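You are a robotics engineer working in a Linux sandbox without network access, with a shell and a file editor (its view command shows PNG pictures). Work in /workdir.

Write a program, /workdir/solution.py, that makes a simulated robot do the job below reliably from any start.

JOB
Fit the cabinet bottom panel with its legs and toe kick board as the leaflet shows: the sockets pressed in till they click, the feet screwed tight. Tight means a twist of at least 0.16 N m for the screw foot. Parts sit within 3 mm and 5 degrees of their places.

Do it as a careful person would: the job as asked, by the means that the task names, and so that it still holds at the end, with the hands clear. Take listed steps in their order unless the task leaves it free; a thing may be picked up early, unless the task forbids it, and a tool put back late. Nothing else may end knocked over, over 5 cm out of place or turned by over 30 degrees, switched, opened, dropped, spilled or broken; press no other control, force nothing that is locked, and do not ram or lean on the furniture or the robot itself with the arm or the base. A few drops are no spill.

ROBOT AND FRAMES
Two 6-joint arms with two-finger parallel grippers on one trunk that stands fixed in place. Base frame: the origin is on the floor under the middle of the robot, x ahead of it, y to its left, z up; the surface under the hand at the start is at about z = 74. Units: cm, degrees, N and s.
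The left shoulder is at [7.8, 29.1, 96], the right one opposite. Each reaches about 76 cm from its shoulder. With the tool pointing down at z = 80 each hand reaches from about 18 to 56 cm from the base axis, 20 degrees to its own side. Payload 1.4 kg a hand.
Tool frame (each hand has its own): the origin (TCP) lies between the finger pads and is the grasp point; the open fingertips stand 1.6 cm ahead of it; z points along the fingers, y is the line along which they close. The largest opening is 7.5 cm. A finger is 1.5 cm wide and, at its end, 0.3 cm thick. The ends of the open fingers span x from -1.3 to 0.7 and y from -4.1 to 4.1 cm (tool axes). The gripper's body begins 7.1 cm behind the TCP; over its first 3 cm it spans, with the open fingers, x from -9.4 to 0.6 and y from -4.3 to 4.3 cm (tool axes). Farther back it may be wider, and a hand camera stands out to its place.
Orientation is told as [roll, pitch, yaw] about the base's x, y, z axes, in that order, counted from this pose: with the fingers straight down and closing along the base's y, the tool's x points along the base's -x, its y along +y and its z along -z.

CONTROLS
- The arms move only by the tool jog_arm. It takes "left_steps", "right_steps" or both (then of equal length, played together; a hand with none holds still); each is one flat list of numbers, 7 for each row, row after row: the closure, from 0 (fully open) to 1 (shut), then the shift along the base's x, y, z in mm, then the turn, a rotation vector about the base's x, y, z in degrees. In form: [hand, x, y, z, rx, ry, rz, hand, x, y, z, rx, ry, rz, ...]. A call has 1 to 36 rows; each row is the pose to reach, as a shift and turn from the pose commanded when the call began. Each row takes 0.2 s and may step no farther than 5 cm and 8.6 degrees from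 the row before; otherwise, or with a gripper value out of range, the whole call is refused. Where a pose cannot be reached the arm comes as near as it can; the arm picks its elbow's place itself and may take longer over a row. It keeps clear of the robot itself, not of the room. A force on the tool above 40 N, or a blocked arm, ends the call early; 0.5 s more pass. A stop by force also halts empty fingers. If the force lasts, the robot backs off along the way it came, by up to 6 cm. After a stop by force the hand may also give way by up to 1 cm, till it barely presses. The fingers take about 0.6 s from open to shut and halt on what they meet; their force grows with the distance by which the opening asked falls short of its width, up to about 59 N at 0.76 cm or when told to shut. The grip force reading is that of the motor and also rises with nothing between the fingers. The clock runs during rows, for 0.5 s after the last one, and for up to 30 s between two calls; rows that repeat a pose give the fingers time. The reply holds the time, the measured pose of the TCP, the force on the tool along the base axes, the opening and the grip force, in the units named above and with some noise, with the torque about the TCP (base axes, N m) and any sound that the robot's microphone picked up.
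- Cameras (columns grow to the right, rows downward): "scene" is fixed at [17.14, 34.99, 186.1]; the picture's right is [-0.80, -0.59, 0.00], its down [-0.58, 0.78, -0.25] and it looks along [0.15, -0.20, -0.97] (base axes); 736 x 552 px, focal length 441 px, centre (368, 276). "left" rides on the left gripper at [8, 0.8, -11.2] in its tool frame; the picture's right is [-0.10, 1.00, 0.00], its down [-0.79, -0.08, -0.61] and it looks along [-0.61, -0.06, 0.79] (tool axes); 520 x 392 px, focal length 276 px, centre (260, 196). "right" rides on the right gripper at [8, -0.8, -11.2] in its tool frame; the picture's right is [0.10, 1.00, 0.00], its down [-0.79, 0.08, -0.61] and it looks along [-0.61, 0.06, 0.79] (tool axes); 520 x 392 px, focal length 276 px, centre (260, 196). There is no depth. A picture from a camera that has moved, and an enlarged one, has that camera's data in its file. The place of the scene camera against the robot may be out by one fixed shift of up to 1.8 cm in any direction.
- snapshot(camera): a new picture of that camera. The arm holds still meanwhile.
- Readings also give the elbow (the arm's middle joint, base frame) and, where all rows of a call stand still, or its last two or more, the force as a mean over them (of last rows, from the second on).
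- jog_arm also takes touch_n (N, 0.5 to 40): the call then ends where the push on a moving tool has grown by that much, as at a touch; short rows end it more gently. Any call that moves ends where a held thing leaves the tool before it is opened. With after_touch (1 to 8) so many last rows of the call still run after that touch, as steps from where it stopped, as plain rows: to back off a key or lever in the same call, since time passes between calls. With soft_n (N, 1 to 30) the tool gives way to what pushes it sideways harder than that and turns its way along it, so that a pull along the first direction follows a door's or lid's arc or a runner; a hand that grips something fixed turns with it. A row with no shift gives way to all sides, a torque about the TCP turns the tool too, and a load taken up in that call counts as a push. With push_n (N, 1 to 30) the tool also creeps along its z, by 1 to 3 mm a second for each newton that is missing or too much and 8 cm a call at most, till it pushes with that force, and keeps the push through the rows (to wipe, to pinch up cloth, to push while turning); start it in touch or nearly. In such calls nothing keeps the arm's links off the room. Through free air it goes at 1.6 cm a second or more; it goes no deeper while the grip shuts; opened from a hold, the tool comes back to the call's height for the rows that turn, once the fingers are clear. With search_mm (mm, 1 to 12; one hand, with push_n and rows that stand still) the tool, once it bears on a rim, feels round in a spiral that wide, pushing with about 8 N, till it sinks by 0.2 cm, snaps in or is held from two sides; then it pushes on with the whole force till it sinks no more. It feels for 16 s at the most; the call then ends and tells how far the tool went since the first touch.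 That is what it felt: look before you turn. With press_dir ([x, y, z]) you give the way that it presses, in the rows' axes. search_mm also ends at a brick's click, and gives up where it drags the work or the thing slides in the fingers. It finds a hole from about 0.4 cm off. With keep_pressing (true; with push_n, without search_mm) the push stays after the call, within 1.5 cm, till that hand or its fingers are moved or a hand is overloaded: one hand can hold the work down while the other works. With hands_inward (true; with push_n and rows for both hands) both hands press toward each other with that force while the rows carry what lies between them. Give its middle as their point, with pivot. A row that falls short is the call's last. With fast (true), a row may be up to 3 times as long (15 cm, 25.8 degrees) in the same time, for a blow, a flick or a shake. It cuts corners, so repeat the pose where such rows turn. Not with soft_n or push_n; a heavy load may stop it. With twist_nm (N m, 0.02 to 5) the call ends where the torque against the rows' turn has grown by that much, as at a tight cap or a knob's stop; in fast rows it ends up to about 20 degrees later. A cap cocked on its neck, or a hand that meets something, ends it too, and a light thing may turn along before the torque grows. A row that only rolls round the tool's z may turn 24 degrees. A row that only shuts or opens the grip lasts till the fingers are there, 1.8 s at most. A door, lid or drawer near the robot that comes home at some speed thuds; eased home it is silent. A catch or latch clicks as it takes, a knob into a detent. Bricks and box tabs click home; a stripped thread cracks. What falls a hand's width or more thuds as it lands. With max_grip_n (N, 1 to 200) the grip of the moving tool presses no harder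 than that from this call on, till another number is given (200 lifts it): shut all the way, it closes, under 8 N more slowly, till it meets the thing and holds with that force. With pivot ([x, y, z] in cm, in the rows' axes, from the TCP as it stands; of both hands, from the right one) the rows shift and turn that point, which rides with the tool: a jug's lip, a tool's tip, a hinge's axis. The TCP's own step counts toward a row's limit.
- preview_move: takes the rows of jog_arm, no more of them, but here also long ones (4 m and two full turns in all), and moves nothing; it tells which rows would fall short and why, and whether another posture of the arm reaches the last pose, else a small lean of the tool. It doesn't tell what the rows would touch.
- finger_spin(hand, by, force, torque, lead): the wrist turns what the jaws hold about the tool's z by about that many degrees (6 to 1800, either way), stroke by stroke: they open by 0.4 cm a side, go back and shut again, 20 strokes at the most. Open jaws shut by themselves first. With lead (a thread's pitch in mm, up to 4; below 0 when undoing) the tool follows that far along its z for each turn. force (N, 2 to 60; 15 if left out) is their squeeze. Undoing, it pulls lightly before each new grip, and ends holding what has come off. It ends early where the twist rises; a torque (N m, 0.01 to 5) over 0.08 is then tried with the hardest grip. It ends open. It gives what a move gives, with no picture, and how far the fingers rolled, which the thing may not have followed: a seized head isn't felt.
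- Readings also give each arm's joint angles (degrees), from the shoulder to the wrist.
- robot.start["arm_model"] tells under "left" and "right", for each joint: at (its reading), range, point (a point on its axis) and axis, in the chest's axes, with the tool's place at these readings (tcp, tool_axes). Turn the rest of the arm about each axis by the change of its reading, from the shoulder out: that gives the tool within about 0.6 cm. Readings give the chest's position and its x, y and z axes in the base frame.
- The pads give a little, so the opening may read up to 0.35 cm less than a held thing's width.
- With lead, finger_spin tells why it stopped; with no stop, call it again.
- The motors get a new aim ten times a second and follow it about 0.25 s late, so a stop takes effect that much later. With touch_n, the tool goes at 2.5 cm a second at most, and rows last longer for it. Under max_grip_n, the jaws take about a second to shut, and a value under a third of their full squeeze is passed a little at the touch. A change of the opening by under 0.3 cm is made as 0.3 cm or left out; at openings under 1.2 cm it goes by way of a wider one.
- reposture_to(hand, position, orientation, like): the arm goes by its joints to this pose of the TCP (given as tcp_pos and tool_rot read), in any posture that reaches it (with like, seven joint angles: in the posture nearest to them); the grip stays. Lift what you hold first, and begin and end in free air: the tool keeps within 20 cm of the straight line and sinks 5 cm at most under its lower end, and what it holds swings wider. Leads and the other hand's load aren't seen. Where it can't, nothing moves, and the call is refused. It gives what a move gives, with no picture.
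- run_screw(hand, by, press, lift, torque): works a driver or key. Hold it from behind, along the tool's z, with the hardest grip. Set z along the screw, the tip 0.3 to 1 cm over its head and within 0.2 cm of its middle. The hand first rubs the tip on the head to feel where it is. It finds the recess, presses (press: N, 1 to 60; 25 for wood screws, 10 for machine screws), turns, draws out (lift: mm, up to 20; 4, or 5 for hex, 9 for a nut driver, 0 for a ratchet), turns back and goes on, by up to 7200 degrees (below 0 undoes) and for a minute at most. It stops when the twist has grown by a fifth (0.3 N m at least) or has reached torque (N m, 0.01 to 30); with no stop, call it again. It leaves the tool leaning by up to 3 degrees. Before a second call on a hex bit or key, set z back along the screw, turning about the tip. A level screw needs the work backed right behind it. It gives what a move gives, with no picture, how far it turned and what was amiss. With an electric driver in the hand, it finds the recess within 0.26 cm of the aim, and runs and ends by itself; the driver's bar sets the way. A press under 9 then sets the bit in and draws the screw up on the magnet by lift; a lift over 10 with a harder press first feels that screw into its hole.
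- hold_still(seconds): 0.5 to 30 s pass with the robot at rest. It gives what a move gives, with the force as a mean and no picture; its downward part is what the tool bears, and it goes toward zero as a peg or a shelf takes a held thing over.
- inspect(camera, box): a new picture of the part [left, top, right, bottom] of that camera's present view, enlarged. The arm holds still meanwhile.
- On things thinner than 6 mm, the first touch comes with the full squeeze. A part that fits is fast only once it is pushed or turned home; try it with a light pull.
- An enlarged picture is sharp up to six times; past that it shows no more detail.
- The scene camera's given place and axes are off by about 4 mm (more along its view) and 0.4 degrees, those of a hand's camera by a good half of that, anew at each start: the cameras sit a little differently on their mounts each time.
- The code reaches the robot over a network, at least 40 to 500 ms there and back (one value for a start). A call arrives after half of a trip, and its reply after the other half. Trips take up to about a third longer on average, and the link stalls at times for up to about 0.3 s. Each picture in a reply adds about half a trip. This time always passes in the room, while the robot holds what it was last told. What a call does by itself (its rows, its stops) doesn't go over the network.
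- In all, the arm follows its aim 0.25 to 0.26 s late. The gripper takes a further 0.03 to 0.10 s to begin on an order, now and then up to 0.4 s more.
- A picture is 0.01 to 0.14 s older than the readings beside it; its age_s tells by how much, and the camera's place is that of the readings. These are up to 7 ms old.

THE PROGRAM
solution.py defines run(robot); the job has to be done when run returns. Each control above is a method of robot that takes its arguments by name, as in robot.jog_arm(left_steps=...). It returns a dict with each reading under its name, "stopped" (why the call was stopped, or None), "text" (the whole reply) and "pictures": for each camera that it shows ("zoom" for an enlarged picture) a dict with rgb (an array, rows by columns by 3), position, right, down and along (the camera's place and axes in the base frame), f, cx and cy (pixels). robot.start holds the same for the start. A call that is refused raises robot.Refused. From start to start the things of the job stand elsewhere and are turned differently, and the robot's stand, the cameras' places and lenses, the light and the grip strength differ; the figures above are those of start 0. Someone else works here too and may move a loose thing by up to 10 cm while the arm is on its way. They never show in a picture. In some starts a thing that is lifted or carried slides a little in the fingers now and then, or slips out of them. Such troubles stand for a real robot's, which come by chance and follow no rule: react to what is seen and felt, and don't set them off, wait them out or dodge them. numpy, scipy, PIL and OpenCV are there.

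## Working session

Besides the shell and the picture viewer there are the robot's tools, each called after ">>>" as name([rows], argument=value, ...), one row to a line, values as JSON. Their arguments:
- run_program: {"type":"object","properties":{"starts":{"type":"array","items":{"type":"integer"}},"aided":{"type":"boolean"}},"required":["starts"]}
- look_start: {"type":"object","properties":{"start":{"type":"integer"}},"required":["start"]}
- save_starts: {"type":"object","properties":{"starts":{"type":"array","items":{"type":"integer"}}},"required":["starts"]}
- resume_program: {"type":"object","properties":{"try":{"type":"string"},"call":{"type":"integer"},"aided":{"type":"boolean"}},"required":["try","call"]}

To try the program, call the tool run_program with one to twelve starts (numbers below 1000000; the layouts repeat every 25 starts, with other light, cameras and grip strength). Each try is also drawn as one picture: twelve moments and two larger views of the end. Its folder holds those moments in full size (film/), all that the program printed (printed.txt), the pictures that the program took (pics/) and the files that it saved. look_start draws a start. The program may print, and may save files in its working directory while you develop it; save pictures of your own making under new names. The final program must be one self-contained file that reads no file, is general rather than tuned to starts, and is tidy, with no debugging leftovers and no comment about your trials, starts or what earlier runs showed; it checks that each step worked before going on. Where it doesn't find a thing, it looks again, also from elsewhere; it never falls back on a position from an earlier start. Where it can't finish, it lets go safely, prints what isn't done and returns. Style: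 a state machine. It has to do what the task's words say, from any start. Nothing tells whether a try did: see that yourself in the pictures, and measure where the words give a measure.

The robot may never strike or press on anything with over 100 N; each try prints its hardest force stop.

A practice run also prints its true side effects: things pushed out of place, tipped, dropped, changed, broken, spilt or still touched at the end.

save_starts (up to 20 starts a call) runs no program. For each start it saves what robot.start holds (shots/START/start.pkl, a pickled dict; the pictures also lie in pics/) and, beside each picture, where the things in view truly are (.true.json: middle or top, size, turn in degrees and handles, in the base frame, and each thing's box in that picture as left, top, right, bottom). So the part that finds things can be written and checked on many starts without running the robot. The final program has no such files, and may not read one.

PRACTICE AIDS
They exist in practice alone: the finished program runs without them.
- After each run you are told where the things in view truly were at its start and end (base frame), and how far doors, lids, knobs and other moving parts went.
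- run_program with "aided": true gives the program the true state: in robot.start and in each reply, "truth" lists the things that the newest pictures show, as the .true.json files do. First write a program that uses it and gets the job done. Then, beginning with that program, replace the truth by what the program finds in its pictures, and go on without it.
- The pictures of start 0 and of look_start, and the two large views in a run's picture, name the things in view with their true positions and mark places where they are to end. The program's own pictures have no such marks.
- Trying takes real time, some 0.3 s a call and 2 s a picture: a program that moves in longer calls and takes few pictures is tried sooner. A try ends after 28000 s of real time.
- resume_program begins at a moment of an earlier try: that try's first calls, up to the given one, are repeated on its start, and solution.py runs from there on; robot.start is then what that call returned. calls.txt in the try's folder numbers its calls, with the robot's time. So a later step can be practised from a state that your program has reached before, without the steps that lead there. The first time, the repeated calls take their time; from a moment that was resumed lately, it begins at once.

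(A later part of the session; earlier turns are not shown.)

```bash
cd /workdir; cat src/70_job.py | sed -n 1,420p
```

```text
# ---------------------------------------------------------------- the job

State = Enum('State', 'FIND_PANEL CALIBRATE SURVEY CHOOSE READ_TENON MEASURE_BOARD APPROACH GRASP CARRY SET_DOWN '
                      'LINE_UP ENTER PRESS_HOME VERIFY SCREW COMB HANG TRUE_BOARD VERIFY_BOARD RECOVER FINISH DONE')
STEPS = ([(kind, station) for kind in (SOCKETS, LEGS) for station in range(4)] + [(CLIPS, 2), (CLIPS, 3)]
         + [(FEET, station) for station in range(4)] + [(BOARDS, 2)])
UNDERNEATH = {'leg': 'socket', 'clip': 'leg', 'foot': 'leg'}
MOST_SETBACKS, MOST_STATES, MOST_SEARCHES, MOST_ENTRIES = 40, 1200, 3, 6
TIGHT_TWIST = 0.4
CLIP_TRUST = 0.75                                       # how much the clips' turn tells of where the board stands


class Job:
    """The state machine: each state is a method that returns the next state."""

    def __init__(self, robot):
        self.robot, self.scene = robot, SceneCamera(robot)
        self.arms = [Arm(robot, 'left'), Arm(robot, 'right')]
        self.world, self.steps, self.calibrated = None, list(STEPS), []
        self.arm, self.part, self.move, self.grip = self.arms[0], None, None, None
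        self.searches, self.entries, self.setbacks, self.trouble = 0, 0, 0, ''
        self.lost_at, self.views, self.board_error = None, [], 0.0

    def run(self, state=State.FIND_PANEL):
        for count in itertools.count():
            debug('==', state.name, self.steps[:1] and (self.steps[0][0].name, self.steps[0][1]))
            checkpoint(self, state)
            if state is State.DONE:
                return
            if count == MOST_STATES:
                state = self.give_up('it takes too many tries')
            try:
                state = getattr(self, state.name.lower())()
            except (Setback, self.robot.Refused) as trouble:
                debug('SETBACK', trouble)
                self.setbacks += 1
                if state is State.FINISH:
                    self.report()
                    return
                state = State.RECOVER if self.setbacks < MOST_SETBACKS else self.give_up(str(trouble))

    def give_up(self, reason):
        self.trouble = reason
        return State.FINISH

    def report(self):
        for kind, station in self.steps:
            print(f'Not done: {kind.name}' + ('' if kind is BOARDS else f' at station {station + 1}'))
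        print(f'Gave up: {self.trouble}' if self.steps else 'All parts are fitted.')

    # ---- getting about

    def obstacles(self):
        return self.world.obstacles(self.grip and self.grip.part)

    def park(self, arm):
        if not arm.parked:
            arm.open_to(FULL_OPENING)
            travel(arm, arm.parking, self.obstacles())
            arm.parked = True

    def use(self, arm):
        """One arm works at a time."""
        self.park(self.arms[1 - self.arms.index(arm)])
        self.arm = arm

    def look_at(self, point, distances=(34, 40), slant=20, bearing=None, across=np.zeros(3)):
        """A hand camera's view of a point, about slant degrees off the vertical; None if neither hand gets there.

        bearing: the side from which to look.  across: a direction that is to lie along the picture's width.
        """
        for arm in sorted(self.calibrated, key=lambda arm: -arm.side * point[1] - 10 * (arm is self.arm)):
            tools = viewpoints(arm, point, distances, self.obstacles(), TABLE_Z + 16)
            if len(tools):
                cameras, joints = tools @ camera_in_tool(arm.side), arm.joints_near(tools)
                rays = cameras[:, :3, 3] - point
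                wanted = UP if bearing is None else (rot_about('z', bearing) @ rot_about('y', slant))[:, 2]
                costs = (np.maximum(np.degrees(np.arccos(0.9999 * unit(rays) @ wanted)), slant * (bearing is None)) - norm(rays) / 2
                         + abs(joints - arm.joints).max(1) / 5 + abs(joints[:, 5]) / 8 - 200 * abs(cameras[:, :3, 0] @ across))
                self.use(arm)
                arm.open_to(FULL_OPENING)
                travel(arm, tools[costs.argmin()], self.obstacles())
                return arm.look()
        return None

    def scene_view(self, point):
        """The scene camera's enlarged view round a point, with the arms marked as hiding things."""
        view = self.scene.zoom(point, 44)
        for arm in self.arms:
            arm.mark_in(view)
        return view

    def fit_panel(self, view, guess=None):
        """The panel in a view, close to a guess or else anywhere near its last place."""
        world, spread, reach = self.world, [0.3, 0.3, 0.2, 0.25, 0.25, 0.5], 0.7
        things = world.things(self.grip and self.grip.part) + ([(self.part.kind.shape, self.grip.frame)] if self.grip else [])
        hidden = view.mask(things, 3)
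        if guess is None:
            guess, _ = best_match(view, PANEL, turned(PANEL, world.panel, range(-15, 16, 3)), 12, hidden)
            guess, spread, reach = upright(guess, PANEL_Z), [1, 1, 0.2, 0.25, 0.25, 3], 1.2
        found = fit(view, PANEL, guess, spread, hidden, reach)
        debug('  panel', step_between(world.panel, found.frame), '%.2f %.2f %.2f' % found[2:], 'WIDE' * (reach > 1))
        keep('panel', view, [(PANEL, found.frame)], hidden)
        return found

    def see_panel(self, view):
        """The panel's pose as this view has it, or None; the world follows if it has moved."""
        found = self.fit_panel(view, self.world.panel)
        if found.support < 0.6 and found.cover > 0.07:
            from_above = self.fit_panel(self.scene_view(self.world.panel[:3, 3])).frame
            for other in (self.fit_panel(view, from_above), self.fit_panel(view)):
                if other.support > max(found.support + 0.15, 0.7) and other.cover > 0.07:
                    found = other
        if found.support < 0.35:
            return None
        if found.cover > 0.07:
            self.world.place_panel(found.frame)
        return found.frame

    def see_board(self, view, guess):
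        """The board's pose near its seat, as this view has it against the panel; None if it doesn't show."""
        if self.see_panel(view) is None:
            return None
        hidden = self.world.hiding(view, BOARD, guess, self.part)
        start, _ = best_match(view, BOARD, [guess @ pose([along, 0, 0]) for along in sorted(np.arange(-9, 9.1, 0.5), key=abs)], 0.7, hidden)
        found = fit(view, BOARD, start, [1, 0.5, 0.03, 0.2, 0.2, 1.5], hidden, 0.7, guess[:3, :3])
        debug('  board', step_between(guess, found.frame), '%.2f %.2f %.2f' % found[2:], step_between(self.world.seats(BOARDS, 2)[0], found.frame), truth_all(self))
        keep('board', view, [(BOARD, found.frame), (PANEL, self.world.panel)], hidden)
        return found.frame @ pose([-self.board_error, 0, 0]) if shows_there(found, BOARDS) and found.support > 0.5 else None

    def clip_turn(self, view, clip, station):
        """By how much the clip at a station is turned off the front."""
        seat, angles = self.world.seats(CLIPS, station)[0], np.arange(-60, 61, 3)
        hidden = self.world.hiding(view, CLIP, seat, clip)
        scores = [match(view, CLIP, seat @ turn('z', angle), 0, hidden)[0] - abs(angle) / 2000 for angle in angles]
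        found = fit(view, CLIP, seat @ turn('z', angles[np.argmax(scores)]), [0.1, 0.1, 0.05, 0.2, 0.2, 3], hidden, 0.3)
        keep('turn', view, [(CLIP, found.frame)], hidden)
        debug('  turn', angles[np.argmax(scores)], '%.1f' % wrapped(yaw_of(found.frame) - yaw_of(seat)), '%.2f %.2f' % (max(scores), max(scores) - scores[20]))
        return wrapped(yaw_of(found.frame) - yaw_of(seat))

    def lose(self, part, view=None):
        if part in self.world.loose:
            self.world.loose.remove(part)
        self.world.missed.append(part)
        self.setbacks += 1
        if self.setbacks >= MOST_SETBACKS:
            return self.give_up(f'the {part.kind.name} is lost')
        self.lost_at, self.views = part.middle, [view] if view else []
        return State.SURVEY

    # ---- finding out where things are

    def find_panel(self):
        for attempt in range(4):
            for arm in self.arms:
                arm.reposture(joints_for(arm.side, turn('z', 8 * attempt * arm.side) @ arm.parking))
                arm.parked = True
            panel = self.scene.find_panel()
            if panel is not None:
                self.world = World(panel)
                return State.CALIBRATE
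        return self.give_up('the panel is not to be seen')

    def calibrate(self):
        for arm in self.arms:
            if arm not in self.calibrated:
                self.use(arm)
                if not calibrate(arm, self.world.panel, self.obstacles()):
                    self.world = None
                    raise Setback(f'the {arm.name} camera does not find the panel')
                self.calibrated.append(arm)
        return State.SURVEY

    def survey(self):
        """Looks over the table till all things are found, beginning where the last one was lost."""
        world, first = self.world, self.world.fixtures[1][0] is UNSEEN
        points = [world.panel[:3, 3] + [x, side * y, 0] for side in (-1, 1) for x, y in ((-12, 17), (12, 17), (12, 41), (-12, 41))]
        views, self.views = self.views, []
        if first:
            views = [view for view in map(self.look_at, points) if view]
            for arm in self.arms:
                self.park(arm)
            views.append(self.scene.look())
            world.find_table(views)
            world.find_leaflet(views[-1])
            world.update(views)
        start = world.panel[:3, 3] if self.lost_at is None else self.lost_at
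        points += [start] * 2 + [world.panel[:3, 3] + [x, y, 0] for x, y in ((-18, 0), (17, 0), (0, 28), (0, -28), (0, 54), (0, -54))]
        for count, point in enumerate(sorted(points, key=lambda point: norm(point - start))):
            if not any(world.missing(kind) for kind, _ in self.steps):
                break
            view = self.look_at(point, (26, 32), 25 + 8 * self.searches, 100 * self.searches + 180 * count + 90)
            if view:
                views = views[-5:] + [view]
                self.see_panel(view)
                if len(views) > 1:
                    world.update(views)
        self.searches = self.searches + 1 if any(world.missing(kind) for kind, _ in self.steps) else 0
        self.lost_at = None
        show_world(self, views)
        return State.CHOOSE

    def read_tenon(self):
        """Finds how a standing leg's tenon is turned, from its holder or from the side."""
        part, world = self.part, self.world
        if part.sunk and world.parts(HOLDERS[0]):
            part.frame = upright(pose(part.frame[:3, 3], world.parts(HOLDERS[0])[0].frame[:3, :3]), part.frame[2, 3])
            part.examined = True
            return State.CHOOSE
        point, choices, others = apply(part.frame, [0, 0, 1.5]), [], world.things(part) + world.supports()
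        sights = apply(part.frame, [[x, y, 0.3] for x, y in rectangle(1.8, 1.8)] + [[0, 0, 5]])
        for arm in self.arms:
            tools = viewpoints(arm, point, (20, 25, 30, 36), self.obstacles(), TABLE_Z + 9)
            for tool, eye in zip(tools, (tools @ camera_in_tool(arm.side))[:, :3, 3]):
                slant = np.degrees(np.arccos(unit(eye - point)[2]))
                blocked = np.any([shape.blocks(apply(inv(at), eye), apply(inv(at), sights), norm(sights - eye) - 0.5) for shape, at in others], 0)
                choices.append((max(52 - slant, 0) + abs(arm.joints_near(tool) - arm.joints).max() / 10 + norm(eye - point) / 5 + 25 * blocked.sum()
                                + 8 * (arm is not self.move.arm) + 20 * sum(norm(eye - tried) < 12 for tried in part.read_from), arm, tool, eye))
        if not choices:
            part.out_of_sight = True
            return State.CHOOSE
        _, arm, tool, eye = min(choices, key=lambda choice: choice[0])
        self.use(arm)
        arm.open_to(FULL_OPENING)
        travel(arm, tool, self.obstacles())
        view = arm.zoom(arm.look(), part.middle, 11)
        found = read_tenon(view, part.frame, world.hiding(view, LEG, part.frame, part))
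        debug('  tenon', step_between(part.frame, found.frame), yaw_of(found.frame), '%.2f %.2f %.2f' % found[2:], truth_of(self, part))
        keep('tenon', view, [(LEG, found.frame)])
        if found.score >= 0.35:
            part.frame = upright(found.frame, part.frame[2, 3]) if lean_of(found.frame) < 4 else found.frame
        elif not part.confirmed:
            return self.lose(part, view)
        part.read_from.append(eye)
        part.examined = found.support > 0.6 or len(part.read_from) > 2
        return State.CHOOSE

    def measure_board(self):
        """Finds the board's ends and the side with the brackets, from above."""
        part, world, tries = self.part, self.world, len(self.part.read_from)
        bearing = yaw_of(part.frame) + 180 * tries + 90 if tries else None
        view = self.look_at(part.middle + 4 * UP, (28, 33, 38), 12 * bool(tries), bearing, part.frame[:3, 0]) or self.scene_view(part.middle)
        hidden = world.hiding(view, BOARD, part.frame, part)
        guess, _ = best_match(view, BOARD, turned(BOARD, part.frame, range(-6, 7, 2)), 6, hidden)
        found = fit(view, BOARD, guess, [1, 1, 0.5, 0.2, 0.2, 8], hidden, 0.8)
        debug('  measure', step_between(part.frame, found.frame), '%.2f %.2f %.2f' % found[2:], apply(found.frame, BOARD.middle), truth_of(self, part))
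        keep('measure', view, [(BOARD, found.frame)], hidden)
        if shows_there(found, BOARDS):
            part.frame = upright(found.frame, max(found.frame[2, 3], TABLE_Z))
        elif not part.confirmed:
            return self.lose(part, view)
        part.frame, plain = world.facing([view], part)
        debug('  yaw %.1f' % yaw_of(part.frame))
        part.read_from.append(view.eye)
        part.examined = (plain > 0.5 and found.cover > 0.85) or tries > 1
        if part.examined and not part.set_downs:
            world.lumps.append((LUMP, upright(part.frame, TABLE_Z)))
        return State.CHOOSE

    # ---- moving a part

    def choose(self):
        """Decides which part is moved next, with which hand, and where to."""
        if not self.steps:
            return State.FINISH
        world, (kind, station) = self.world, self.steps[0]
        if (kind.name, station) in world.fitted:
            self.part = world.fitted[kind.name, station]
            return State.SCREW
        if not world.parts(kind):
            return State.SURVEY if self.searches < MOST_SEARCHES else self.give_up(f'no {kind.name} is to be found')
        parts = [part for part in world.parts(kind) if part.seated] or world.parts(kind)
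        choice = (kind is LEGS and self.rescue()) or world.best_move(self.arms, parts, world.seats(kind, station))
        choice = choice or self.clear_way(world.parts(kind))
        if not choice:
            self.searches += 1
            if self.searches > MOST_SEARCHES:
                return self.give_up(f'no {kind.name} can be reached')
            return [self.lose(part) for part in world.parts(kind)][0]
        self.part, self.move = choice
        debug('  move', self.part.kind.name, self.part.middle, 'lean %.0f' % lean_of(self.part.frame), self.part.sunk, self.move.arm.name, self.move.hold[:4], 'tilt %.0f cost %.1f' % (lean_of(self.part.frame @ self.move.grip @ turn('x', 180)), self.move.cost), self.move.final, self.move.target[:3, 3])
        if self.move.final and kind is LEGS and not self.part.examined:
            return State.READ_TENON
        return State.MEASURE_BOARD if self.part.kind is BOARDS and not self.part.examined else State.APPROACH

    def rescue(self):
        """A part that has to be brought forward before the legs stand in the way, and its move."""
        for part in self.world.loose:
            if part.kind.holds and not part.handy:
                part.handy = part.set_downs > 1 or not self.world.endangered(self.arms, part)
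                move = not part.handy and self.world.aside(self.arms, part, self.world.obstacles(part))
                if move:
                    return part, move
        return None

    def clear_way(self, wanted):
        """A thing that lies close to one of the wanted parts, and the move that takes it aside."""
        def gap(other):
            return min(norm(apply(other.frame, other.kind.shape.points) - part.middle).min() for part in wanted if part is not other)

        others = [other for other in self.world.loose if other.kind.holds and [other] != wanted and other.set_downs < 3]
        for other in sorted(others, key=gap):
            move = gap(other) < 14 and self.world.aside(self.arms, other, self.world.obstacles(other))
            if move:
                return other, move
        return None

    def approach(self):
        """Brings the hand before the part and makes sure that it still lies there."""
        part, move, world = self.part, self.move, self.world
        self.use(move.arm)
        move.arm.open_to(move.hold.width + move.hold.play)
        travel(move.arm, backed_off(part.frame @ move.grip), self.obstacles())
        view, before = move.arm.look(), part.frame
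        hidden = world.hiding(view, part.shape, part.frame, part)
        guess, _ = best_match(view, part.shape, [before], 1.5, hidden)
        if part.kind is BOARDS:
            guess = before @ pose([0, (inv(before) @ guess)[1, 3], 0])
            found = fit(view, BOARD, guess, [0.1, 1, 0.02, 0.5, 0.1, 4], hidden, 0.5, before[:3, :3])
        else:
            found = fit(view, part.shape, guess, ON_TABLE if lean_of(guess) % 170 < 3 else LYING, hidden)
        found = found._replace(frame=found.frame if part.kind.period else without_spin(found.frame, before))
        moved = step_between(before, found.frame)
        debug('  seen', moved, '%.2f %.2f %.2f' % found[2:], truth_of(self, part))
        keep('pick', view, [(part.shape, found.frame)], hidden)
        if found.cover > 0.2 and not shows_there(found, part.kind):
            return State.GRASP if part.confirmed else self.lose(part, view)
        part.frame = found.frame
        if norm(part.middle - apply(before, part.kind.shape.middle)) > 1.2 or norm(moved[3:]) > (3 if part.kind is BOARDS else 12):
            part.examined, part.read_from = False, []
            return State.CHOOSE
        return State.GRASP

    def grasp(self):
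        part, move, arm = self.part, self.move, self.arm
        tool, seated, part.seated = part.frame @ move.grip, part.seated, False
        arm.line(backed_off(tool, 0.5), tool)
        miss = step_between(tool, arm.tool)
        if norm(miss[:3]) < 0.8:
            arm.work_fingers(0)
        debug('  grasp', miss, arm.width, step_between(tool, arm.tool))
        if norm(miss[:3]) >= 0.8 or not grips_something(arm, move.hold):
            part.shunned.append(tool)
            raise Setback(f'the fingers missed the {part.kind.name}')
        self.grip, self.entries = Grip(move, part), 0
        if seated and move.final and abs(self.grip.offset[5]) < 45:
            return State.TRUE_BOARD if part.kind is BOARDS else State.PRESS_HOME
        if move.hold.pad == PAST_TIPS:
            arm.line(self.grip.tool_for())
            return State.SET_DOWN
        arm.line(shifted(tool, LIFT * UP))
        self.grip.check()
        debug('  lifted', step_between(shifted(tool, LIFT * UP), arm.tool), 'F %.1f' % arm.pressing())
        if arm.pressing() < -3:
            raise Setback(f'the {part.kind.name} does not come free')
        part.sunk = False
        if part.kind is not BOARDS:
            self.grip.refit(arm.look(), self.world)
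        return State.COMB if part.kind is BOARDS and move.final and norm(self.grip.place[:2]) < 3 else State.CARRY

    def redirect(self, direct):
        """Gives the held part a new goal: its seat (if direct), a stop, or else the place that it came from."""
        grip, part, world, (kind, station) = self.grip, self.part, self.world, self.steps[0]
        held = self.move._replace(grip=inv(grip.held))
        if part.kind is kind:
            _, move = world.best_move(self.arms, [part], world.seats(kind, station), held, direct) or (part, None)
        else:
            move = world.aside(self.arms, part, world.obstacles(part), held)
        self.move = move or held._replace(target=part.frame, final=False)
        grip.goal = self.move.target
        debug('  replanned', self.move.final, grip.goal[:3, 3])

    def carry(self):
        """Takes the part over its goal, or to a stop if it has slid so that the hand can't work there."""
        grip, arm = self.grip, self.grip.arm
        rise = self.part.kind.rise if self.move.final else LIFT
        tools, slid = grip.tool_for()[None], step_between(self.move.grip, inv(grip.held))
        if (norm(slid[:3]) > 0.7 or norm(slid[3:]) > 8) and np.isinf(
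                posture_costs(arm, tools, rise) + crowding_costs(arm, tools, [grip.hold], rise, self.obstacles())):
            self.redirect(direct=not self.part.failures)
            rise = self.part.kind.rise if self.move.final else LIFT
        tools = [shifted(grip.tool_by([self.part.kind.sweep * self.move.final, 0, 0]), (rise + more) * UP) for more in (2, 1.3, 0.6, 0)]
        tool = next((tool for tool in tools if joint_margin(arm.joints_near(tool)) > 12), tools[-1])
        travel(arm, tool, self.obstacles(), grip.load)
        grip.check()
        debug('  arrived', step_between(tool, arm.tool), arm.joints)
        if not self.move.final:
            return State.SET_DOWN
        return State.COMB if self.part.kind is BOARDS else State.LINE_UP

    def set_down(self):
        grip, part, world = self.grip, self.part, self.world
        if part.kind is BOARDS:
            grip.move_by([0, 0, 2], [0, 0, 0.6])
            grip.stand_level()
        elif grip.hold.pad != PAST_TIPS:
            grip.refit(grip.arm.look(), world)
            grip.arm.line(grip.tool_for(0.7))
            if grip.press(-0.1, 2, 5, (0, 0)) > 0.5 and len(world.lumps) < 5 and grip.goal is not part.frame:
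                world.lumps.append((LUMP, pose(apply(grip.goal, part.kind.shape.middle) * [1, 1, 0] + TABLE_Z * UP)))
                grip.arm.line(shifted(grip.arm.tool, LIFT * UP))
                self.redirect(direct=False)
                return State.CARRY
        grip.let_go()
        self.grip = None
        part.frame, part.sunk, part.shunned = grip.goal, False, []
        part.examined, part.read_from, part.out_of_sight = part.kind is BOARDS, [], False
        part.set_downs += 1
        view = self.arm.look()
        score, _ = world.evidence([view], part.shape, part.frame, part)
        debug('  put %.2f' % score, part.middle, truth_of(self, part))
        keep('put', view, [(part.shape, part.frame)])
        return State.CHOOSE if score > 0.5 or part.kind is BOARDS else self.lose(part, view)

    # ---- fitting a part

    def line_up(self):
        """Holds the part just over its seat, as a camera sees both."""
```

```bash
cd /workdir; cat src/70_job.py | sed -n 420,770p
```

```text
        """Holds the part just over its seat, as a camera sees both."""
        grip, world, (kind, station) = self.grip, self.world, self.steps[0]
        seat, hover = inv(world.panel) @ self.move.target, grip.entry.touch + 0.6
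        under = world.fitted.get((UNDERNEATH.get(kind.name), station))
        grip.arm.settle()
        for look in range(3):
            view = grip.arm.look()
            grip.refit(view, world, doubtful=self.entries > 0)
            panel = self.see_panel(view)
            if panel is None:
                self.see_panel(self.scene_view(world.panel[:3, 3]))
            grip.goal = (world.panel if panel is None else panel) @ seat
            self.move = self.move._replace(target=world.panel @ seat)
            if under:
                grip.goal = shifted(grip.goal, self.mouth_shift(view, under, grip.goal))
            off = grip.offset - np.r_[hover * UP, 0, 0, 0]
            debug('  off', off, truth_of(self, grip.part, grip.frame))
            if look and norm(off[:3]) < 0.5 and norm(off[3:]) < 3:
                break
            if norm(off[:2]) > 1.5 and off[2] < 1.5:
                grip.arm.line(shifted(grip.arm.tool, 1.5 * UP))
                return State.CARRY
            grip.arm.line(*[grip.tool_for(hover + up) for up in (0.6 * off[2], 0)[int(off[2] < 1):]])
            grip.check()
        return State.ENTER

    def mouth_shift(self, view, under, goal):
        """How far the top of the socket or leg that takes the held part lies beside the goal's axis."""
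        shape = under.shape
        guess = pose(goal[:3, 3] + (under.frame[2, 3] - self.move.target[2, 3]) * UP, under.frame[:3, :3])
        things = [thing for thing in self.world.things(under) if thing[0].colour == 'black' and norm(thing[1][:2, 3] - guess[:2, 3]) > 2]
        hidden = view.mask(things + [(self.part.kind.shape, self.grip.frame)], 3)
        found = fit(view, shape, guess, [0.15, 0.15, 0.03, 1.5, 1.5, 0.2] if under.kind is LEGS else [0.15, 0.15, 0.03, 0.2, 0.2, 1], hidden, 0.4)
        shift = (apply(found.frame, shape.corners.max(0) * UP) - goal[:3, 3]) * [1, 1, 0]
        debug('  mouth', shift, step_between(guess, found.frame), '%.2f %.2f %.2f' % found[2:])
        keep('mouth', view, [(shape, found.frame), (self.part.kind.shape, self.grip.frame)], hidden)
        return shift if found.support > 0.4 else np.zeros(3)

    def enter(self):
        """Feels the part into its hole, in another manner at each try."""
        grip, kind, entry, tries = self.grip, self.part.kind, self.grip.entry, self.entries
        yaw = {'socket': 2 + tries / 2, 'leg': 6 + tries}.get(kind.name, 0)
        ways = grip.dips(self.obstacles())
        way = ways[tries // 2 % len(ways)]
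        if kind is not FEET or grip.feel_rim(-1.25 * way):
            if tries >= MOST_ENTRIES:
                raise Setback(f'the {kind.name} does not go in')
            if tries % 2:
                grip.spiral((0.9 + 0.06 * tries, 0.3), (1, 2), yaw, 33)
            elif kind is SOCKETS or (kind is FEET and not tries):
                grip.spiral((0.15 + 0.08 * tries, 0.6), (0, 3), yaw, 24)
            else:
                grip.tilt_in(way, yaw)
                if grip.offset[2] > entry.inside:
                    grip.spiral((0.6, 0.3), (2, 2), yaw, 14)
        if norm(grip.offset[:2]) < 1.0:
            grip.press(max(grip.offset[2] - 0.3, entry.touch - 1), entry.force, place=(0, 0) if kind is FEET else None)
        inside = grip.offset[2] < entry.inside and norm(grip.offset[:2]) < 0.9 and (kind is not FEET or grip.offset[2] > 0.6)
        debug('  ENTRY', kind.name, tries, '%.2f' % grip.offset[2], 'IN' if inside else 'OUT', grip.arm.clicked)
        return State.PRESS_HOME if inside or (kind is SOCKETS and (tries or grip.arm.clicked)) else self.draw_back()

    def draw_back(self):
        """Lifts the part off its hole for another try, unless it proves to be caught in there."""
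        grip, part = self.grip, self.part
        height = grip.press(grip.entry.touch + (0.8 if part.kind is FEET else 1.3), 0, 8)
        if part.kind is FEET and not grip.swings():
            grip.press(height - 0.8, grip.entry.force)
            return self.leave()
        if part.kind is SOCKETS and (grip.arm.clicked or height < grip.entry.touch - 0.2):
            return self.leave(pressed=grip.arm.clicked or part.failures > 1)
        self.entries += 1
        if self.entries > MOST_ENTRIES + 1:
            raise Setback(f'the {part.kind.name} does not go home')
        return State.LINE_UP

    def leave(self, pressed=True):
        """Lets go of a part in its hole; one that is not pressed home yet is taken anew."""
        part = self.part
        self.grip.let_go()
        self.grip = None
        if pressed:
            return State.VERIFY
        part.failures, part.seated = part.failures + 1, True
        return State.CHOOSE if part.failures < MOST_ENTRIES else self.give_up(f'the {part.kind.name} does not click')

    def press_home(self):
        grip, kind = self.grip, self.part.kind
        if kind is SOCKETS:
            inside = grip.offset[2] < grip.entry.inside
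            for force in (18, 23, 27, 31, 35) if inside else (18, 25):
                if not (grip.arm.clicked or grip.arm.stopped):
                    grip.press(grip.offset[2], force)
            if not grip.arm.clicked:
                return self.leave(pressed=False) if inside and grip.arm.stopped else self.draw_back()
        elif kind is not FEET:
            for force in (2, 2, 2, 2, 4, 7, 11):
                if grip.offset[2] > 0.25:
                    grip.press(max(grip.offset[2] - 2, -0.2), force)
            if grip.offset[2] > 0.45:
                if kind is LEGS:
                    grip.take_anew()
                return self.draw_back()
        if kind is CLIPS:
            self.true_clip()
        return self.leave()

    def true_clip(self):
        """Turns the held clip till its eye points straight to the front."""
        grip, world = self.grip, self.world
        for _ in range(4):
            view = grip.arm.look()
            grip.refit(view, world)
            self.see_panel(view)
            error = wrapped(yaw_of(grip.frame) - yaw_of(world.panel) - 180)
            debug('  clip error %.1f' % error, truth_of(self, grip.part, grip.frame))
            if abs(error) < 0.7:
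                return
            grip.goal = grip.goal @ turn('z', -error)
            grip.press(grip.offset[2], 0.5, 2)

    def verify(self):
        """Looks whether the part sits on its seat."""
        part, world, (kind, station) = self.part, self.world, self.steps[0]
        seat, clicked = inv(world.panel) @ self.move.target, kind is SOCKETS and self.arm.clicked
        raised = pose(1.25 * UP * (kind is FEET))
        for bearing in (None, 90, -90):
            view = self.arm.look() if bearing is None else self.look_at(part.middle, (26, 32), 45, bearing)
            if view:
                self.see_panel(view)
                part.frame, part.sunk = world.panel @ seat @ raised, bool(kind.sunk)
                askew = self.clip_turn(view, part, station) if kind is CLIPS else 0
                part.frame = part.frame @ turn('z', askew)
                score, weight = world.evidence([view], part.shape, part.frame, part)
                debug('  verify %.2f %.2f' % (score, weight), part.middle, truth_of(self, part))
                keep('verify', view, [(kind.shape, part.frame)])
                if score > 0.45 and 3.5 < abs(askew) < 30 and bearing is None and part.failures < 2:
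                    part.failures, part.seated = part.failures + 1, True
                    return State.GRASP
                if clicked or score > 0.45:
                    world.loose.remove(part)
                    world.fitted[kind.name, station] = part
                    if kind is not FEET:
                        self.steps.pop(0)
                    return State.CHOOSE
        return self.lose(part)

    def screw(self):
        """Turns a foot in, stroke by stroke, and tightens it."""
        part, world, (kind, station) = self.part, self.world, self.steps[0]
        arm, grips = choose_stroke(self.arms, part.frame, world.obstacles(part))
        if not arm:
            choice = self.clear_way([part])
            if not choice:
                return self.give_up('there is no room to turn a foot')
            self.part, self.move = choice
            return State.APPROACH
        hold, point = FEET.holds[0], part.frame[:3, 3]
        self.use(arm)
        arm.open_to(hold.width + hold.play)
        travel(arm, backed_off(part.frame @ grips[0]), self.obstacles())
        view = arm.look()
        self.see_panel(view)
        hidden = world.hiding(view, part.shape, part.frame, part)
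        found = fit(view, part.shape, part.frame, [0.3, 0.3, 0.2, 1, 1, 0.1], hidden, 0.6)
        debug('  stroke', arm.name, 7.5 * (len(grips) - 1), 'tilt %.0f' % lean_of(grips[0] @ turn('x', 180)), step_between(part.frame, found.frame), '%.2f %.2f %.2f' % found[2:])
        keep('foot', view, [(FOOT, found.frame)], hidden)
        foot = shifted(part.frame, (found.frame[:3, 3] - part.frame[:3, 3]) * [0.5, 0.5, 0] * (found.support > 0.5))
        lowest = world.seats(kind, station)[0][2, 3]

        def aims(tools, force):
            return [arm.aim_for(foot @ tool, -force * UP, foot[:3, 3]) for tool in tools]

        arm.line(backed_off(foot @ grips[0], 0.5), foot @ grips[0])
        free_twist, turns = 0.1, 0.0
        while turns < 9:
            arm.work_fingers(0)
            if not grips_something(arm, hold):
                raise Setback('the fingers missed the foot')
            stopped = arm.play(aims(grips[1:], 3), twist_nm=0.25)
            reached = int(np.argmin([norm(step_between(foot @ grip, arm.tool)[3:]) for grip in grips]))
            turns += reached * 7.5 / 360
            debug('  turned %.2f' % turns, 'twist', arm.twist, step_between(foot @ grips[reached], arm.tool), 'F %.1f' % arm.pressing(), arm.width, stopped and stopped[:60])
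            if stopped and self.tighten(foot, max(TIGHT_TWIST, free_twist + 0.28)):
                arm.work_fingers(hold.width + hold.play)
                arm.line(backed_off(arm.tool))
                part.frame = shifted(part.frame, (lowest - part.frame[2, 3]) * UP)
                self.steps.pop(0)
                return State.CHOOSE
            free_twist = free_twist if stopped else arm.twist
            part.frame = shifted(part.frame, -min(0.2 * reached * 7.5 / 360, part.frame[2, 3] - lowest) * UP)
            foot[2, 3] = part.frame[2, 3]
            arm.open_to(6.0)
            arm.play(aims([grips[reached]] * 2, 0))
            if arm.play(aims(grips[reached::-2], 0) + aims(grips[:1], 0), fast=True):
                raise Setback('the hand was stopped on its way round the foot')
            arm.settle()
        del world.fitted[kind.name, station]
        world.loose.append(part)
        raise Setback('the foot does not get tight')

    def tighten(self, foot, twist):
        """Turns the held foot on by single degrees; whether the twist has come up."""
        arm = self.arm
        tool, point = arm.tool, pose(foot[:3, 3])
        for angle in range(1, 22):
            arm.play([arm.aim_for(point @ turn('z', -angle) @ inv(point) @ tool, -min(4 * angle, 8) * UP, foot[:3, 3])])
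            debug('  tighten', angle, arm.twist, 'F %.1f' % arm.pressing(), step_between(tool, arm.tool))
            if arm.twist >= twist:
                arm.play([arm.joints_at(arm.tool)] * 2)
                return True
        return False

    # ---- hanging the board

    def follow_board(self):
        """Takes from the scene camera how the board lies in the fingers, since the hand's camera sees neither end."""
        grip = self.grip
        frame = self.see_board(self.scene_view(self.world.panel[:3, 3] + 4 * UP), grip.frame)
        if frame is not None:
            grip.held = inv(self.arm.tool) @ frame
        grip.goal = self.world.seats(BOARDS, 2)[0]

    def comb(self):
        """Strokes both clips parallel with the board's pins, from one side and then from the other."""
        grip, sweep = self.grip, BOARDS.sweep
        self.arm.settle()
        grip.move_by([sweep, 0.2, 2.6])
        self.follow_board()
        grip.move_by([sweep, 0.4, 2.4], [sweep, 0.4, 0.6])
        grip.stand_level()
        self.follow_board()
        grip.move_by([sweep, 0.4, 0.6], [PIN_GAP - 0.2, 0, 0.6])
        eyes = grip.place[0] - PIN_GAP
        grip.move_by([2, 0, 0.6], [2, 0, 2.4], [-sweep, 0, 2.4], [-sweep, 0.4, 0.6], [eyes + 0.3 - PIN_GAP, 0, 0.6])
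        return State.HANG

    def hang(self):
        """Sets the pins on the inner rims of the eyes and draws them outward till they drop in."""
        grip, entry = self.grip, self.grip.entry
        eyes = grip.place[0] + PIN_GAP
        inward, low = 0.15 + 0.1 * (self.entries % 4), entry.touch - 0.6
        grip.move_by([eyes - 2, 0, 0.6], [eyes - 2, 0, 2.6], [eyes, inward, 2.6], [eyes, inward, 2.1], [eyes, inward, 1.7])
        debug('  over', truth_now(self))
        grip.push(np.linspace([eyes, inward, 1.7], [eyes, inward, low], 6), np.outer([0, 0, 0, 0, 0.3, 0.7], -entry.force * UP))
        if grip.place[2] > entry.inside:
            grip.push(np.linspace([eyes, inward, low], [eyes, -1.2, low], 12), np.outer(np.tile([1, 0.2], 6), -entry.force * UP))
        if grip.place[2] < entry.inside and grip.place[1] > -0.7:
            for force in (1, 2, 2, 4):
                if grip.place[2] > 0.2:
                    grip.push(np.linspace(grip.place, [grip.place[0], 0, -0.2], 4), [-force * UP] * 4)
        debug('  HANG', self.entries, grip.place, truth_now(self))
        return State.TRUE_BOARD if grip.place[2] < 0.3 and grip.place[1] > -0.7 else self.lift_board()

    def lift_board(self):
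        self.grip.move_by([*self.grip.place[:2], 2.6])
        self.entries += 1
        if self.entries > MOST_ENTRIES:
            raise Setback('the pins do not go into the eyes')
        return State.COMB

    def true_board(self):
        """Swings the board on its clips till it stands flush with the panel's ends."""
        grip = self.grip
        grip.move_by([0, 0, 0.4])
        self.follow_board()
        for _ in range(6):
            grip.push([[0, 0, 0]] * 3, np.outer([0, 0.5, 0.5], -UP))
            if abs(grip.place[0]) < 0.07 and abs(grip.place[1]) < 0.12:
                break
            grip.move_by([0, 0, 0.4])
        debug('  TRUED', grip.place, grip.offset[3:], truth_now(self))
        grip.let_go()
        self.grip = None
        return State.VERIFY_BOARD

    def verify_board(self):
        """Looks, with the hands clear, whether the board stands on its seat and both eyes lie under its pins."""
        part, world = self.part, self.world
        for arm in self.arms:
            self.park(arm)
        part.frame, view = world.seats(BOARDS, 2)[0], self.scene_view(world.panel[:3, 3] + 4 * UP)
        frame = self.see_board(view, part.frame)
        if frame is None:
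            return self.lose(part)
        part.frame, part.examined = frame, True
        along, across, *_, askew = step_between(np.eye(4), inv(world.seats(BOARDS, 2)[0]) @ frame)
        turns = [self.clip_turn(view, world.fitted['clip', station], station) for station in (2, 3)]
        part.seated = max(np.abs(turns)) < 12 and abs(across) < 0.4
        if part.seated:
            along += self.board_error
            self.board_error = CLIP_TRUST * (along - EYE_X * np.radians(np.mean(turns)))
            along -= self.board_error
        debug('  VERIFY %.2f %.2f %.2f error %.2f' % (along, across, askew, self.board_error), np.array(turns), truth_all(self))
        if part.seated and abs(along) < min(0.11 + 0.03 * part.failures, 0.25) and abs(across) < 0.22 and abs(askew) < 1.2:
            world.loose.remove(part)
            world.fitted['board', 2] = part
            self.steps.pop(0)
            return State.CHOOSE
        part.failures, self.setbacks = part.failures + 1, self.setbacks + 1
        part.seated &= part.failures % 4 > 0
        return State.CHOOSE if self.setbacks < MOST_SETBACKS else self.give_up('the board does not stay in its place')

    # ---- after a setback, and at the end

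    def recover(self):
        """Gets the hand clear; a part that it still holds is put back, one that it has lost is looked for."""
        arm, grip, part = self.arm, self.grip, self.part
        if grip and grips_something(arm, grip.hold):
            part.failures, grip.mishaps = part.failures + 1, grip.mishaps + 1
            arm.settle()
            if grip.mishaps < 4:
                arm.line(shifted(arm.tool, LIFT * UP))
                self.redirect(direct=False)
                return State.CARRY
            if grip.mishaps < 6:
                grip.lower()
        self.grip, arm.weight = None, 0.0
        if grip:
            part.frame = grip.frame
        arm.work_fingers(min(max(arm.width, self.move.hold.width if self.move else 0) + 1.5, FULL_OPENING))
        arm.line(backed_off(arm.tool, 0.7 if arm.tool[2, 3] < TABLE_Z + 14 else 0.1))
        arm.reposture(arm.aim)
        if not self.world:
            self.calibrated = []
            return State.FIND_PANEL
        if len(self.calibrated) < 2:
            return State.CALIBRATE
        if part not in self.world.loose:
            return State.CHOOSE
        if self.move.final and norm((part.frame - self.move.target)[:2, 3]) < 2.5:
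            arm.clicked = False
            return State.VERIFY_BOARD if part.kind is BOARDS else State.VERIFY
        return self.lose(part)

    def finish(self):
        """Puts down what a hand still holds, takes the hands clear and tells what is left to do."""
        if self.grip:
            grip, self.grip.goal = self.grip, self.part.frame
            travel(grip.arm, grip.tool_for(LIFT), self.obstacles(), grip.load)
            grip.press(0, 2, 8, (0, 0))
            grip.let_go()
            self.grip = None
        if self.world:
            for arm in self.arms:
                self.park(arm)
        self.report()
        return State.DONE


def run(robot):
    Job(robot).run()
```

```bash
cd /workdir; cat src/65_world.py
```

```text
# ---------------------------------------------------------------- what lies on the table

CELL = 0.4


class Part:
    """A thing that has been found."""

    def __init__(self, kind, frame, sunk=False):
        self.kind, self.frame, self.sunk = kind, frame, sunk
        self.examined, self.read_from, self.out_of_sight = False, [], False
        self.handy, self.seated, self.confirmed = False, False, False
        self.set_downs, self.failures, self.shunned = 0, 0, []

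    @property
    def shape(self):
        return self.kind.sunk if self.sunk else self.kind.shape

    @property
    def middle(self):
        return apply(self.frame, self.kind.shape.middle)

    @property
    def needs_stop(self):
        """A leg's tenon can only be read while it stands where a camera gets near."""
        return self.kind is LEGS and (lean_of(self.frame) > 20 or self.out_of_sight)

    @property
    def things(self):
        return [(shape, self.frame) for shape in ([BOARD, BRACKETS, PINS] if self.kind is BOARDS else [self.shape])]


def seen_share(view, shape, frame, hidden):
    points = apply(frame, shape.points[::3])
    points = points[view.shows(points, 1) & ((points - view.eye) @ view.frame[:3, 2] > 5)]
    return (sample(hidden, view.project(points)) == 0).sum() / len(shape.points[::3])


def shows_there(found, kind):
    """Whether a fit has found the thing; the board's colour differs little from that of a holder in shade."""
    return found.support > 0.35 and found.score > (0.15 if kind is BOARDS and found.support > 0.55 else 0.4)


class World:
    """The panel, the loose parts round it and those fitted to it."""

    def __init__(self, panel):
        self.panel, self.loose, self.fitted, self.missed, self.lumps = panel, [], {}, [], []
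        self.fixtures = [(STAND, np.eye(4)), (UNSEEN, panel)]
        self.grid = np.stack(np.meshgrid(np.arange(-32, 48, CELL), np.arange(-76, 76, CELL), [-1.8], indexing='ij'), -1)[:, :, 0]
        self.grid = self.grid + panel[:3, 3]
        self.table = np.ones(self.grid.shape[:2], np.uint8)

    def place_panel(self, frame):
        """The fitted parts go where the panel goes."""
        frame = upright(frame, PANEL_Z)
        for part in self.fitted.values():
            part.frame = frame @ inv(self.panel) @ part.frame
        self.panel = frame

    def parts(self, kind):
        return [part for part in self.loose if part.kind is kind]

    def missing(self, kind):
        return kind.count - sum(part.kind is kind for part in [*self.loose, *self.fitted.values()])

    def supports(self):
        return [(SLAB, self.panel)] + [thing for kind in HOLDERS for part in self.parts(kind) for thing in part.things]

    def things(self, but=None):
        return [thing for part in [*self.loose, *self.fitted.values()] if part is not but and part.kind.holds
                for thing in part.things]

    def obstacles(self, but=None):
        return Obstacles(self.supports(), self.fixtures + self.things(but))

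    def hiding(self, view, shape, frame, but=None, more=()):
        """The pixels in which other things hide this one or can be taken for it."""
        points = apply(frame, shape.points[::7])
        reach = norm(points - view.eye) - 0.6
        leaflet = [thing for thing in self.fixtures if thing[0] is LEAFLET]
        things = [(other, at) for other, at in self.things(but) + self.supports() if other is not shape or but is None]
        hidden = view.mask([(other, at) for other, at in [*things, *leaflet, *more]
                            if (other.colour == shape.colour and other is not SLAB)
                            or other.blocks(apply(inv(at), view.eye), apply(inv(at), points), reach).any()])
        if shape.colour in ('black', 'grey'):
            margin = np.ones((2 * int(0.6 * view.pixels_per_cm(frame[:3, 3])) + 1,) * 2, np.uint8)
            hidden |= view.mask(leaflet) > cv2.dilate(view.paint(np.zeros_like(hidden), shape, frame), margin)
        return hidden

    def evidence(self, views, shape, frame, but=None, more=()):
        """How well the views show the shape at this pose, and how much of it they could show."""
        scores, weights = [0], [1e-3]
        for view in views:
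            if seen_share(view, shape, frame, view.hidden) > 0.25:
                hidden = self.hiding(view, shape, frame, but, more)
                scores.append(match(view, shape, frame, 0.7, hidden)[0])
                weights.append(ramp(seen_share(view, shape, frame, hidden), 0.25, 0.9) * ramp(view.pixels_per_cm(frame[:3, 3]), 0, 7))
        return np.average(scores, weights=weights), sum(weights)

    def plan(self, views, colour, height, things=()):
        """For each cell of the table, the colour that the views show at a height over it, and whether any does."""
        grid, total, count = self.grid + height * UP, 0, 0
        for view in views:
            pixels = view.project(grid)
            seen = view.shows(grid, 2) & (sample(view.mask(things), pixels) == 0) & ((grid - view.eye) @ view.frame[:3, 2] > 5)
            total, count = total + seen * sample(view.colour(colour), pixels), count + seen
        return (total / (count + 0.1)).astype(np.float32), (count > 0).astype(np.float32)

    def find_table(self, views):
        """The rectangle that is mostly wood and reaches equally far to both sides of the panel."""
        wood, seen = self.plan(views, 'wood', 0)
        gain = np.where(norm(self.grid - self.panel[:3, 3]) < 18, 0.5, seen * (wood - 0.6))
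        right, left = np.split(np.percentile(gain[35:130], 60, 0), 2)
        half = max(np.cumsum(left + right[::-1]).argmax() - 2, 50)
        columns = slice(len(right) - half, len(right) + half)
        sums = np.cumsum(np.median(gain[:, columns], 1))
        self.table[:] = 0
        self.table[sums[:len(sums) // 2].argmin() + 3:, columns] = 1

    def find_leaflet(self, view):
        """The leaflet leans behind the panel; it takes the place of the room that was kept clear so far."""
        guess = self.panel @ pose([25, 0, -0.9], rot_about('y', 31))
        guess, _ = best_match(view, LEAFLET, turned(LEAFLET, guess, range(-16, 17, 4)), 10, view.hidden)
        found = max((fit(view, LEAFLET, frame, [2, 2, 0.1, 0.2, 0.3, 4], reach=1.5) for back in (0, 1.5, 3)
                     for frame in turned(LEAFLET, shifted(guess, [back, 0, 0]), (-6, 0, 6))), key=lambda result: result.support)
        self.fixtures = [(STAND, np.eye(4)), (LEAFLET, found.frame)]
        return found

    def candidates(self, views, kind):
        """The places where a thing of this kind may lie, with its heading if it is a long one; the likeliest first."""
        large = kind.shape.size.max() > 10
        things = [thing for thing in self.things() + self.supports() if thing[0].colour == kind.shape.colour
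                  or (thing[0] is BOARD and not large)] + self.fixtures[1:]
        colour, seen = self.plan(views, kind.shape.colour, min(kind.shape.size[2], 6) * (1 if large else 0.6), things)
        headings, scores = range(0, 180, 4) if large else [0], []
        for heading in headings:
            outline = rectangle(*kind.shape.size[:2]) if large else circle(2.0)
            corners = (outline @ rot_about('z', heading)[:2, :2].T / CELL)[:, ::-1]
            half = int(abs(corners).max()) + 6
            inside = cv2.fillConvexPoly(np.zeros((2 * half + 1,) * 2, np.float32), np.int32((corners + half) * 16), 1, shift=4)
            around = cv2.dilate(inside, np.ones((11, 11), np.uint8)) - inside
            inner, outer = (cv2.filter2D(colour, -1, kernel) / (0.8 * cv2.filter2D(seen, -1, kernel) + 0.2 * kernel.sum())
                            for kernel in (inside, around))
            scores.append(inner - 0.6 * outer)
        score, heading = np.max(scores, 0) * self.table, np.argmax(scores, 0)
        peaks = np.argwhere((score == cv2.dilate(score, np.ones((9, 9), np.uint8))) & (score > 0.15))
        return [(self.grid[tuple(at)], headings[heading[tuple(at)]]) for at in sorted(peaks, key=lambda at: -score[tuple(at)])]

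    def rests(self, kind, place, heading):
        """The ways in which a thing may rest at a place: each a list of poses, and whether it is sunk in a holder."""
        if kind.shape.size.max() > 10:
            yield [kind.shape.resting(rot_about('z', heading + angle), place) for angle in range(-6, 7, 2)], False
            return
        under = [(shape, abs(apply(inv(frame), place))[:2] - shape.size[:2] / 2) for shape, frame in self.supports()]
        heights = {1.8 for _, gap in under if gap.max() < 1} | ({0} if all(gap.max() > -2 for _, gap in under) else set())
        for axis, lean in kind.leans:
            headings = np.arange(0, 360 if lean % 180 else kind.period or 1, 15)
            levels = [(height, False) for height in heights]
            if lean == 0 and kind.sunk and any(shape is not SLAB and gap.max() < 0 for shape, gap in under):
                levels.insert(0, (1.8 - kind.depth, True))
            for height, sunk in levels:
                yield [kind.shape.resting(axes, place + height * UP) for axes in rot_about('z', headings) @ rot_about(axis, lean)], sunk

    def identify(self, views, kind, place, heading=0, but=None):
        """The thing of this kind near a place, and how sure that is."""
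        best = None, 0
        for frames, sunk in self.rests(kind, place, heading):
            shape = kind.sunk if sunk else kind.shape
            shares = [seen_share(view, shape, frames[0], view.hidden) for view in views]
            masks = {view: self.hiding(view, shape, frames[0], but) for view, share in zip(views, shares) if share > 0.25}
            for view in sorted(masks, key=lambda view: -seen_share(view, shape, frames[0], masks[view]) ** 3 * view.pixels_per_cm(place))[:2]:
                guess, score = best_match(view, shape, frames, 2.5, masks[view])
                if score > 0.3:
                    found = fit(view, shape, guess, ON_TABLE, masks[view])
                    score, weight = self.evidence(views, shape, found.frame, but)
                    sure = (0.7 * score + 0.3 * found.support) * ramp(weight, -1, 0.6) - 0.04 * (lean_of(found.frame) > 10)
                    if sure > best[1] + 0.02:
                        best = Part(kind, found.frame, sunk), sure
            if best[1] > 0.85:
                break
        return best

    def facing(self, views, board):
        """The board's pose with its brackets on the side where they show, and how plain that is."""
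        frames, scores = [board.frame @ turn('z', angle) for angle in (0, 180)], [0, 0]
        for side, solid in itertools.product((0, 1), BRACKETS.solids):
            score, weight = self.evidence(views, Shape('black', [solid]), frames[side], board, [(BOARD, board.frame)])
            scores[side] += (score - 0.3) * weight
        debug('facing', np.array(scores))
        return frames[int(np.argmax(scores))], np.ptp(scores)

    def update(self, views):
        """Forgets the loose things that the views show to be gone, and looks for all that are missing."""
        for part in list(self.loose):
            score, weight = self.evidence(views, part.shape, part.frame, part)
            if score < 0.3 and weight > 0.7:
                debug('gone', part.kind.name, part.middle, score, weight)
                self.loose.remove(part)
        for kinds in ([BOARDS], HOLDERS[:1], HOLDERS[1:], [CLIPS], [FEET], [SOCKETS, LEGS]):
            found = [self.identify(views, kind, *place) for kind in kinds if self.missing(kind)
                     for place in self.candidates(views, kind)[:2 * self.missing(kind) + 2 + 4 * (len(kinds) > 1 and bool(kind.holds))]]
            for part, sure in sorted(found, key=lambda result: -result[1]):
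                if part: debug('   cand', part.kind.name, part.middle, '%.2f lean %.0f' % (sure, lean_of(part.frame)), part.sunk)
                if part and self.missing(part.kind):
                    self.admit(part, sure, views)

    def admit(self, part, sure, views):
        """Takes up a newly seen thing; the more often one was missed at that place, the surer it has to be."""
        misses = sum(other.kind is part.kind and norm(other.middle - part.middle) < 2 for other in self.missed)
        crowded = any(norm(part.middle - other.middle) < 2.8 for other in [*self.loose, *self.fitted.values()] if other.kind.holds)
        borne = self.on_table(part.middle + 1.5 * unit(self.panel[:3, 3] - part.middle)[None])
        if sure > min(0.5 + 0.1 * max(misses - 1, 0), 0.8) and borne and not (crowded and part.kind.holds):
            part.confirmed = misses > 0
            self.loose.append(part)
            if part.kind is BOARDS:
                part.frame = self.facing(views, part)[0]

    def seats(self, kind, station):
        """The poses in which a part sits right at a station."""
        x, y = STATIONS[station]
        place, headings = {'socket': ([x, y, -1], (90, -90)), 'leg': ([x, y, 1], range(0, 360, 90)),
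                           'clip': ([x, y, 2.6], [180]), 'foot': ([x, y, 7], range(0, 360, 30)),
                           'board': ([x - EYE_X - PIN_Y, 0, 0], [-90])}[kind.name]
        return self.panel @ pose(place, rot_about('z', headings))

    def on_table(self, points):
        cells = np.clip((points - self.grid[0, 0])[..., :2] / CELL, 0, np.array(self.table.shape) - 1).astype(int)
        return self.table[cells[..., 0], cells[..., 1]].all(-1)

    def stops(self, part, lasting=False):
        """Poses in which a part can rest for a while, near the middle; lasting: not on or behind the panel."""
        shape, long, lean = part.kind.shape, part.kind is BOARDS, lean_of(part.frame)
        places = apply(self.panel, [[x, y, -1.8] for x in np.arange(-15.5, 8 if lasting else 21, 2.5) for y in np.arange(-45, 46, 2.5)])
        frames = pose(places[:, None], rot_about('z', np.arange(0, 180, 15) if long else [0])).reshape(-1, 4, 4)
        radius = norm((shape.corners - shape.middle)[:, :2 if lean < 20 else 3]).max()
        sole = np.c_[np.linspace(-16, 16, 13), np.zeros((13, 2))] if long else np.c_[circle(radius, sides=8), np.zeros(8)]
        points = apply(frames, sole)
        level = (clearance(points + UP, 0, self.supports() + self.lumps) > 1.2) & self.on_table(points)
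        for support, frame in self.supports():
            if long != (support is SLAB) and (long or not lasting):
                inside = (abs(apply(inv(frame) @ frames, sole / 2)[..., :2]) < (support.size[:2] / 2 - 0.5 if long else 6)).all((1, 2))
                frames[inside, 2, 3] += 1.8
                level |= inside
        frames = frames[level & (clearance(points + UP, 0, self.lumps) > 0)]
        body = np.concatenate([sole + height * UP for height in np.linspace(1, shape.size[2], 3)])
        room = clearance(apply(frames, body), 2, self.obstacles(part).others)
        frames = frames[room > 0]
        costs, chosen = norm(frames[:, :2, 3] - self.panel[:2, 3] * [0.9, 0.6]) / 8 - room[room > 0], []
        while len(chosen) < (36 if long else 8) and np.isfinite(costs).any():
            chosen.append(frames[costs.argmin()])
            costs[norm(frames[:, :3, 3] - chosen[-1][:3, 3]) + 25 * norm(frames[:, :3, 0] - chosen[-1][:3, 0]) < (14 if long else 9)] = np.inf
        leans = [np.eye(3)] + [part.frame[:3, :3]] * bool(20 < lean < 150) + [rot_about('x', 90)] * bool(lean > 110)
        return [shape.resting(frame[:3, :3] @ rot_about('z', angle) @ axes, frame[:3, 3])
                for frame in chosen for axes in leans for angle in range(0, 360, 180 if long else 30)]

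    def slides(self, part):
        """Poses close by, with room all round, to which a part on the table can be dragged."""
        frames = np.array([shifted(part.frame, [*shift, 0]) for reach in (1.5, 2.5, 4) for shift in circle(reach, sides=12)])
        points = apply(frames, part.kind.shape.points[::3])
        free = clearance(points, 0, self.supports() + self.obstacles(part).others + self.lumps) > 0.8
        return [] if part.sunk else list(frames[free & self.on_table(points)])

    def best_move(self, arms, parts, seats, held=None, direct=True):
        """The part that is best fitted next, and its next carry; None where there is no way."""
        for effort in range(3):
            moves = [(part, choose_move(arms, part, seats, self.stops(part) if effort else [], self.obstacles(part),
                                        direct and not part.needs_stop, self.slides(part) if effort > 1 else None, held))
                     for part in parts]
            best = min(((part, move) for part, move in moves if move), key=lambda pair: pair[1].cost, default=None)
            if best and best[1].cost < (REGRIP_COST + 3, 22, np.inf)[effort]:
                break
        return best

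    def aside(self, arms, part, obstacles, held=None):
        """A carry that takes a part to a handier place, or None."""
        stops = [stop for stop in self.stops(part, lasting=True) if norm(stop[:2, 3] - part.frame[:2, 3]) > 8]
        for slides in (None, []) if stops else ():
            move = choose_move(arms, part, stops, [], obstacles, slides=slides, held=held)
            if move:
                return move._replace(final=False)
        return None

    def endangered(self, arms, part):
        """Whether the legs, once they stand on the panel, will keep the hands from a part."""
        if part.kind is SOCKETS or apply(inv(self.panel), part.middle)[0] < 5:
            return False
        free = self.aside(arms, part, Obstacles(self.supports(), self.fixtures + [(ASSEMBLY, self.panel)]))
        return not free or free.cost > 5
```

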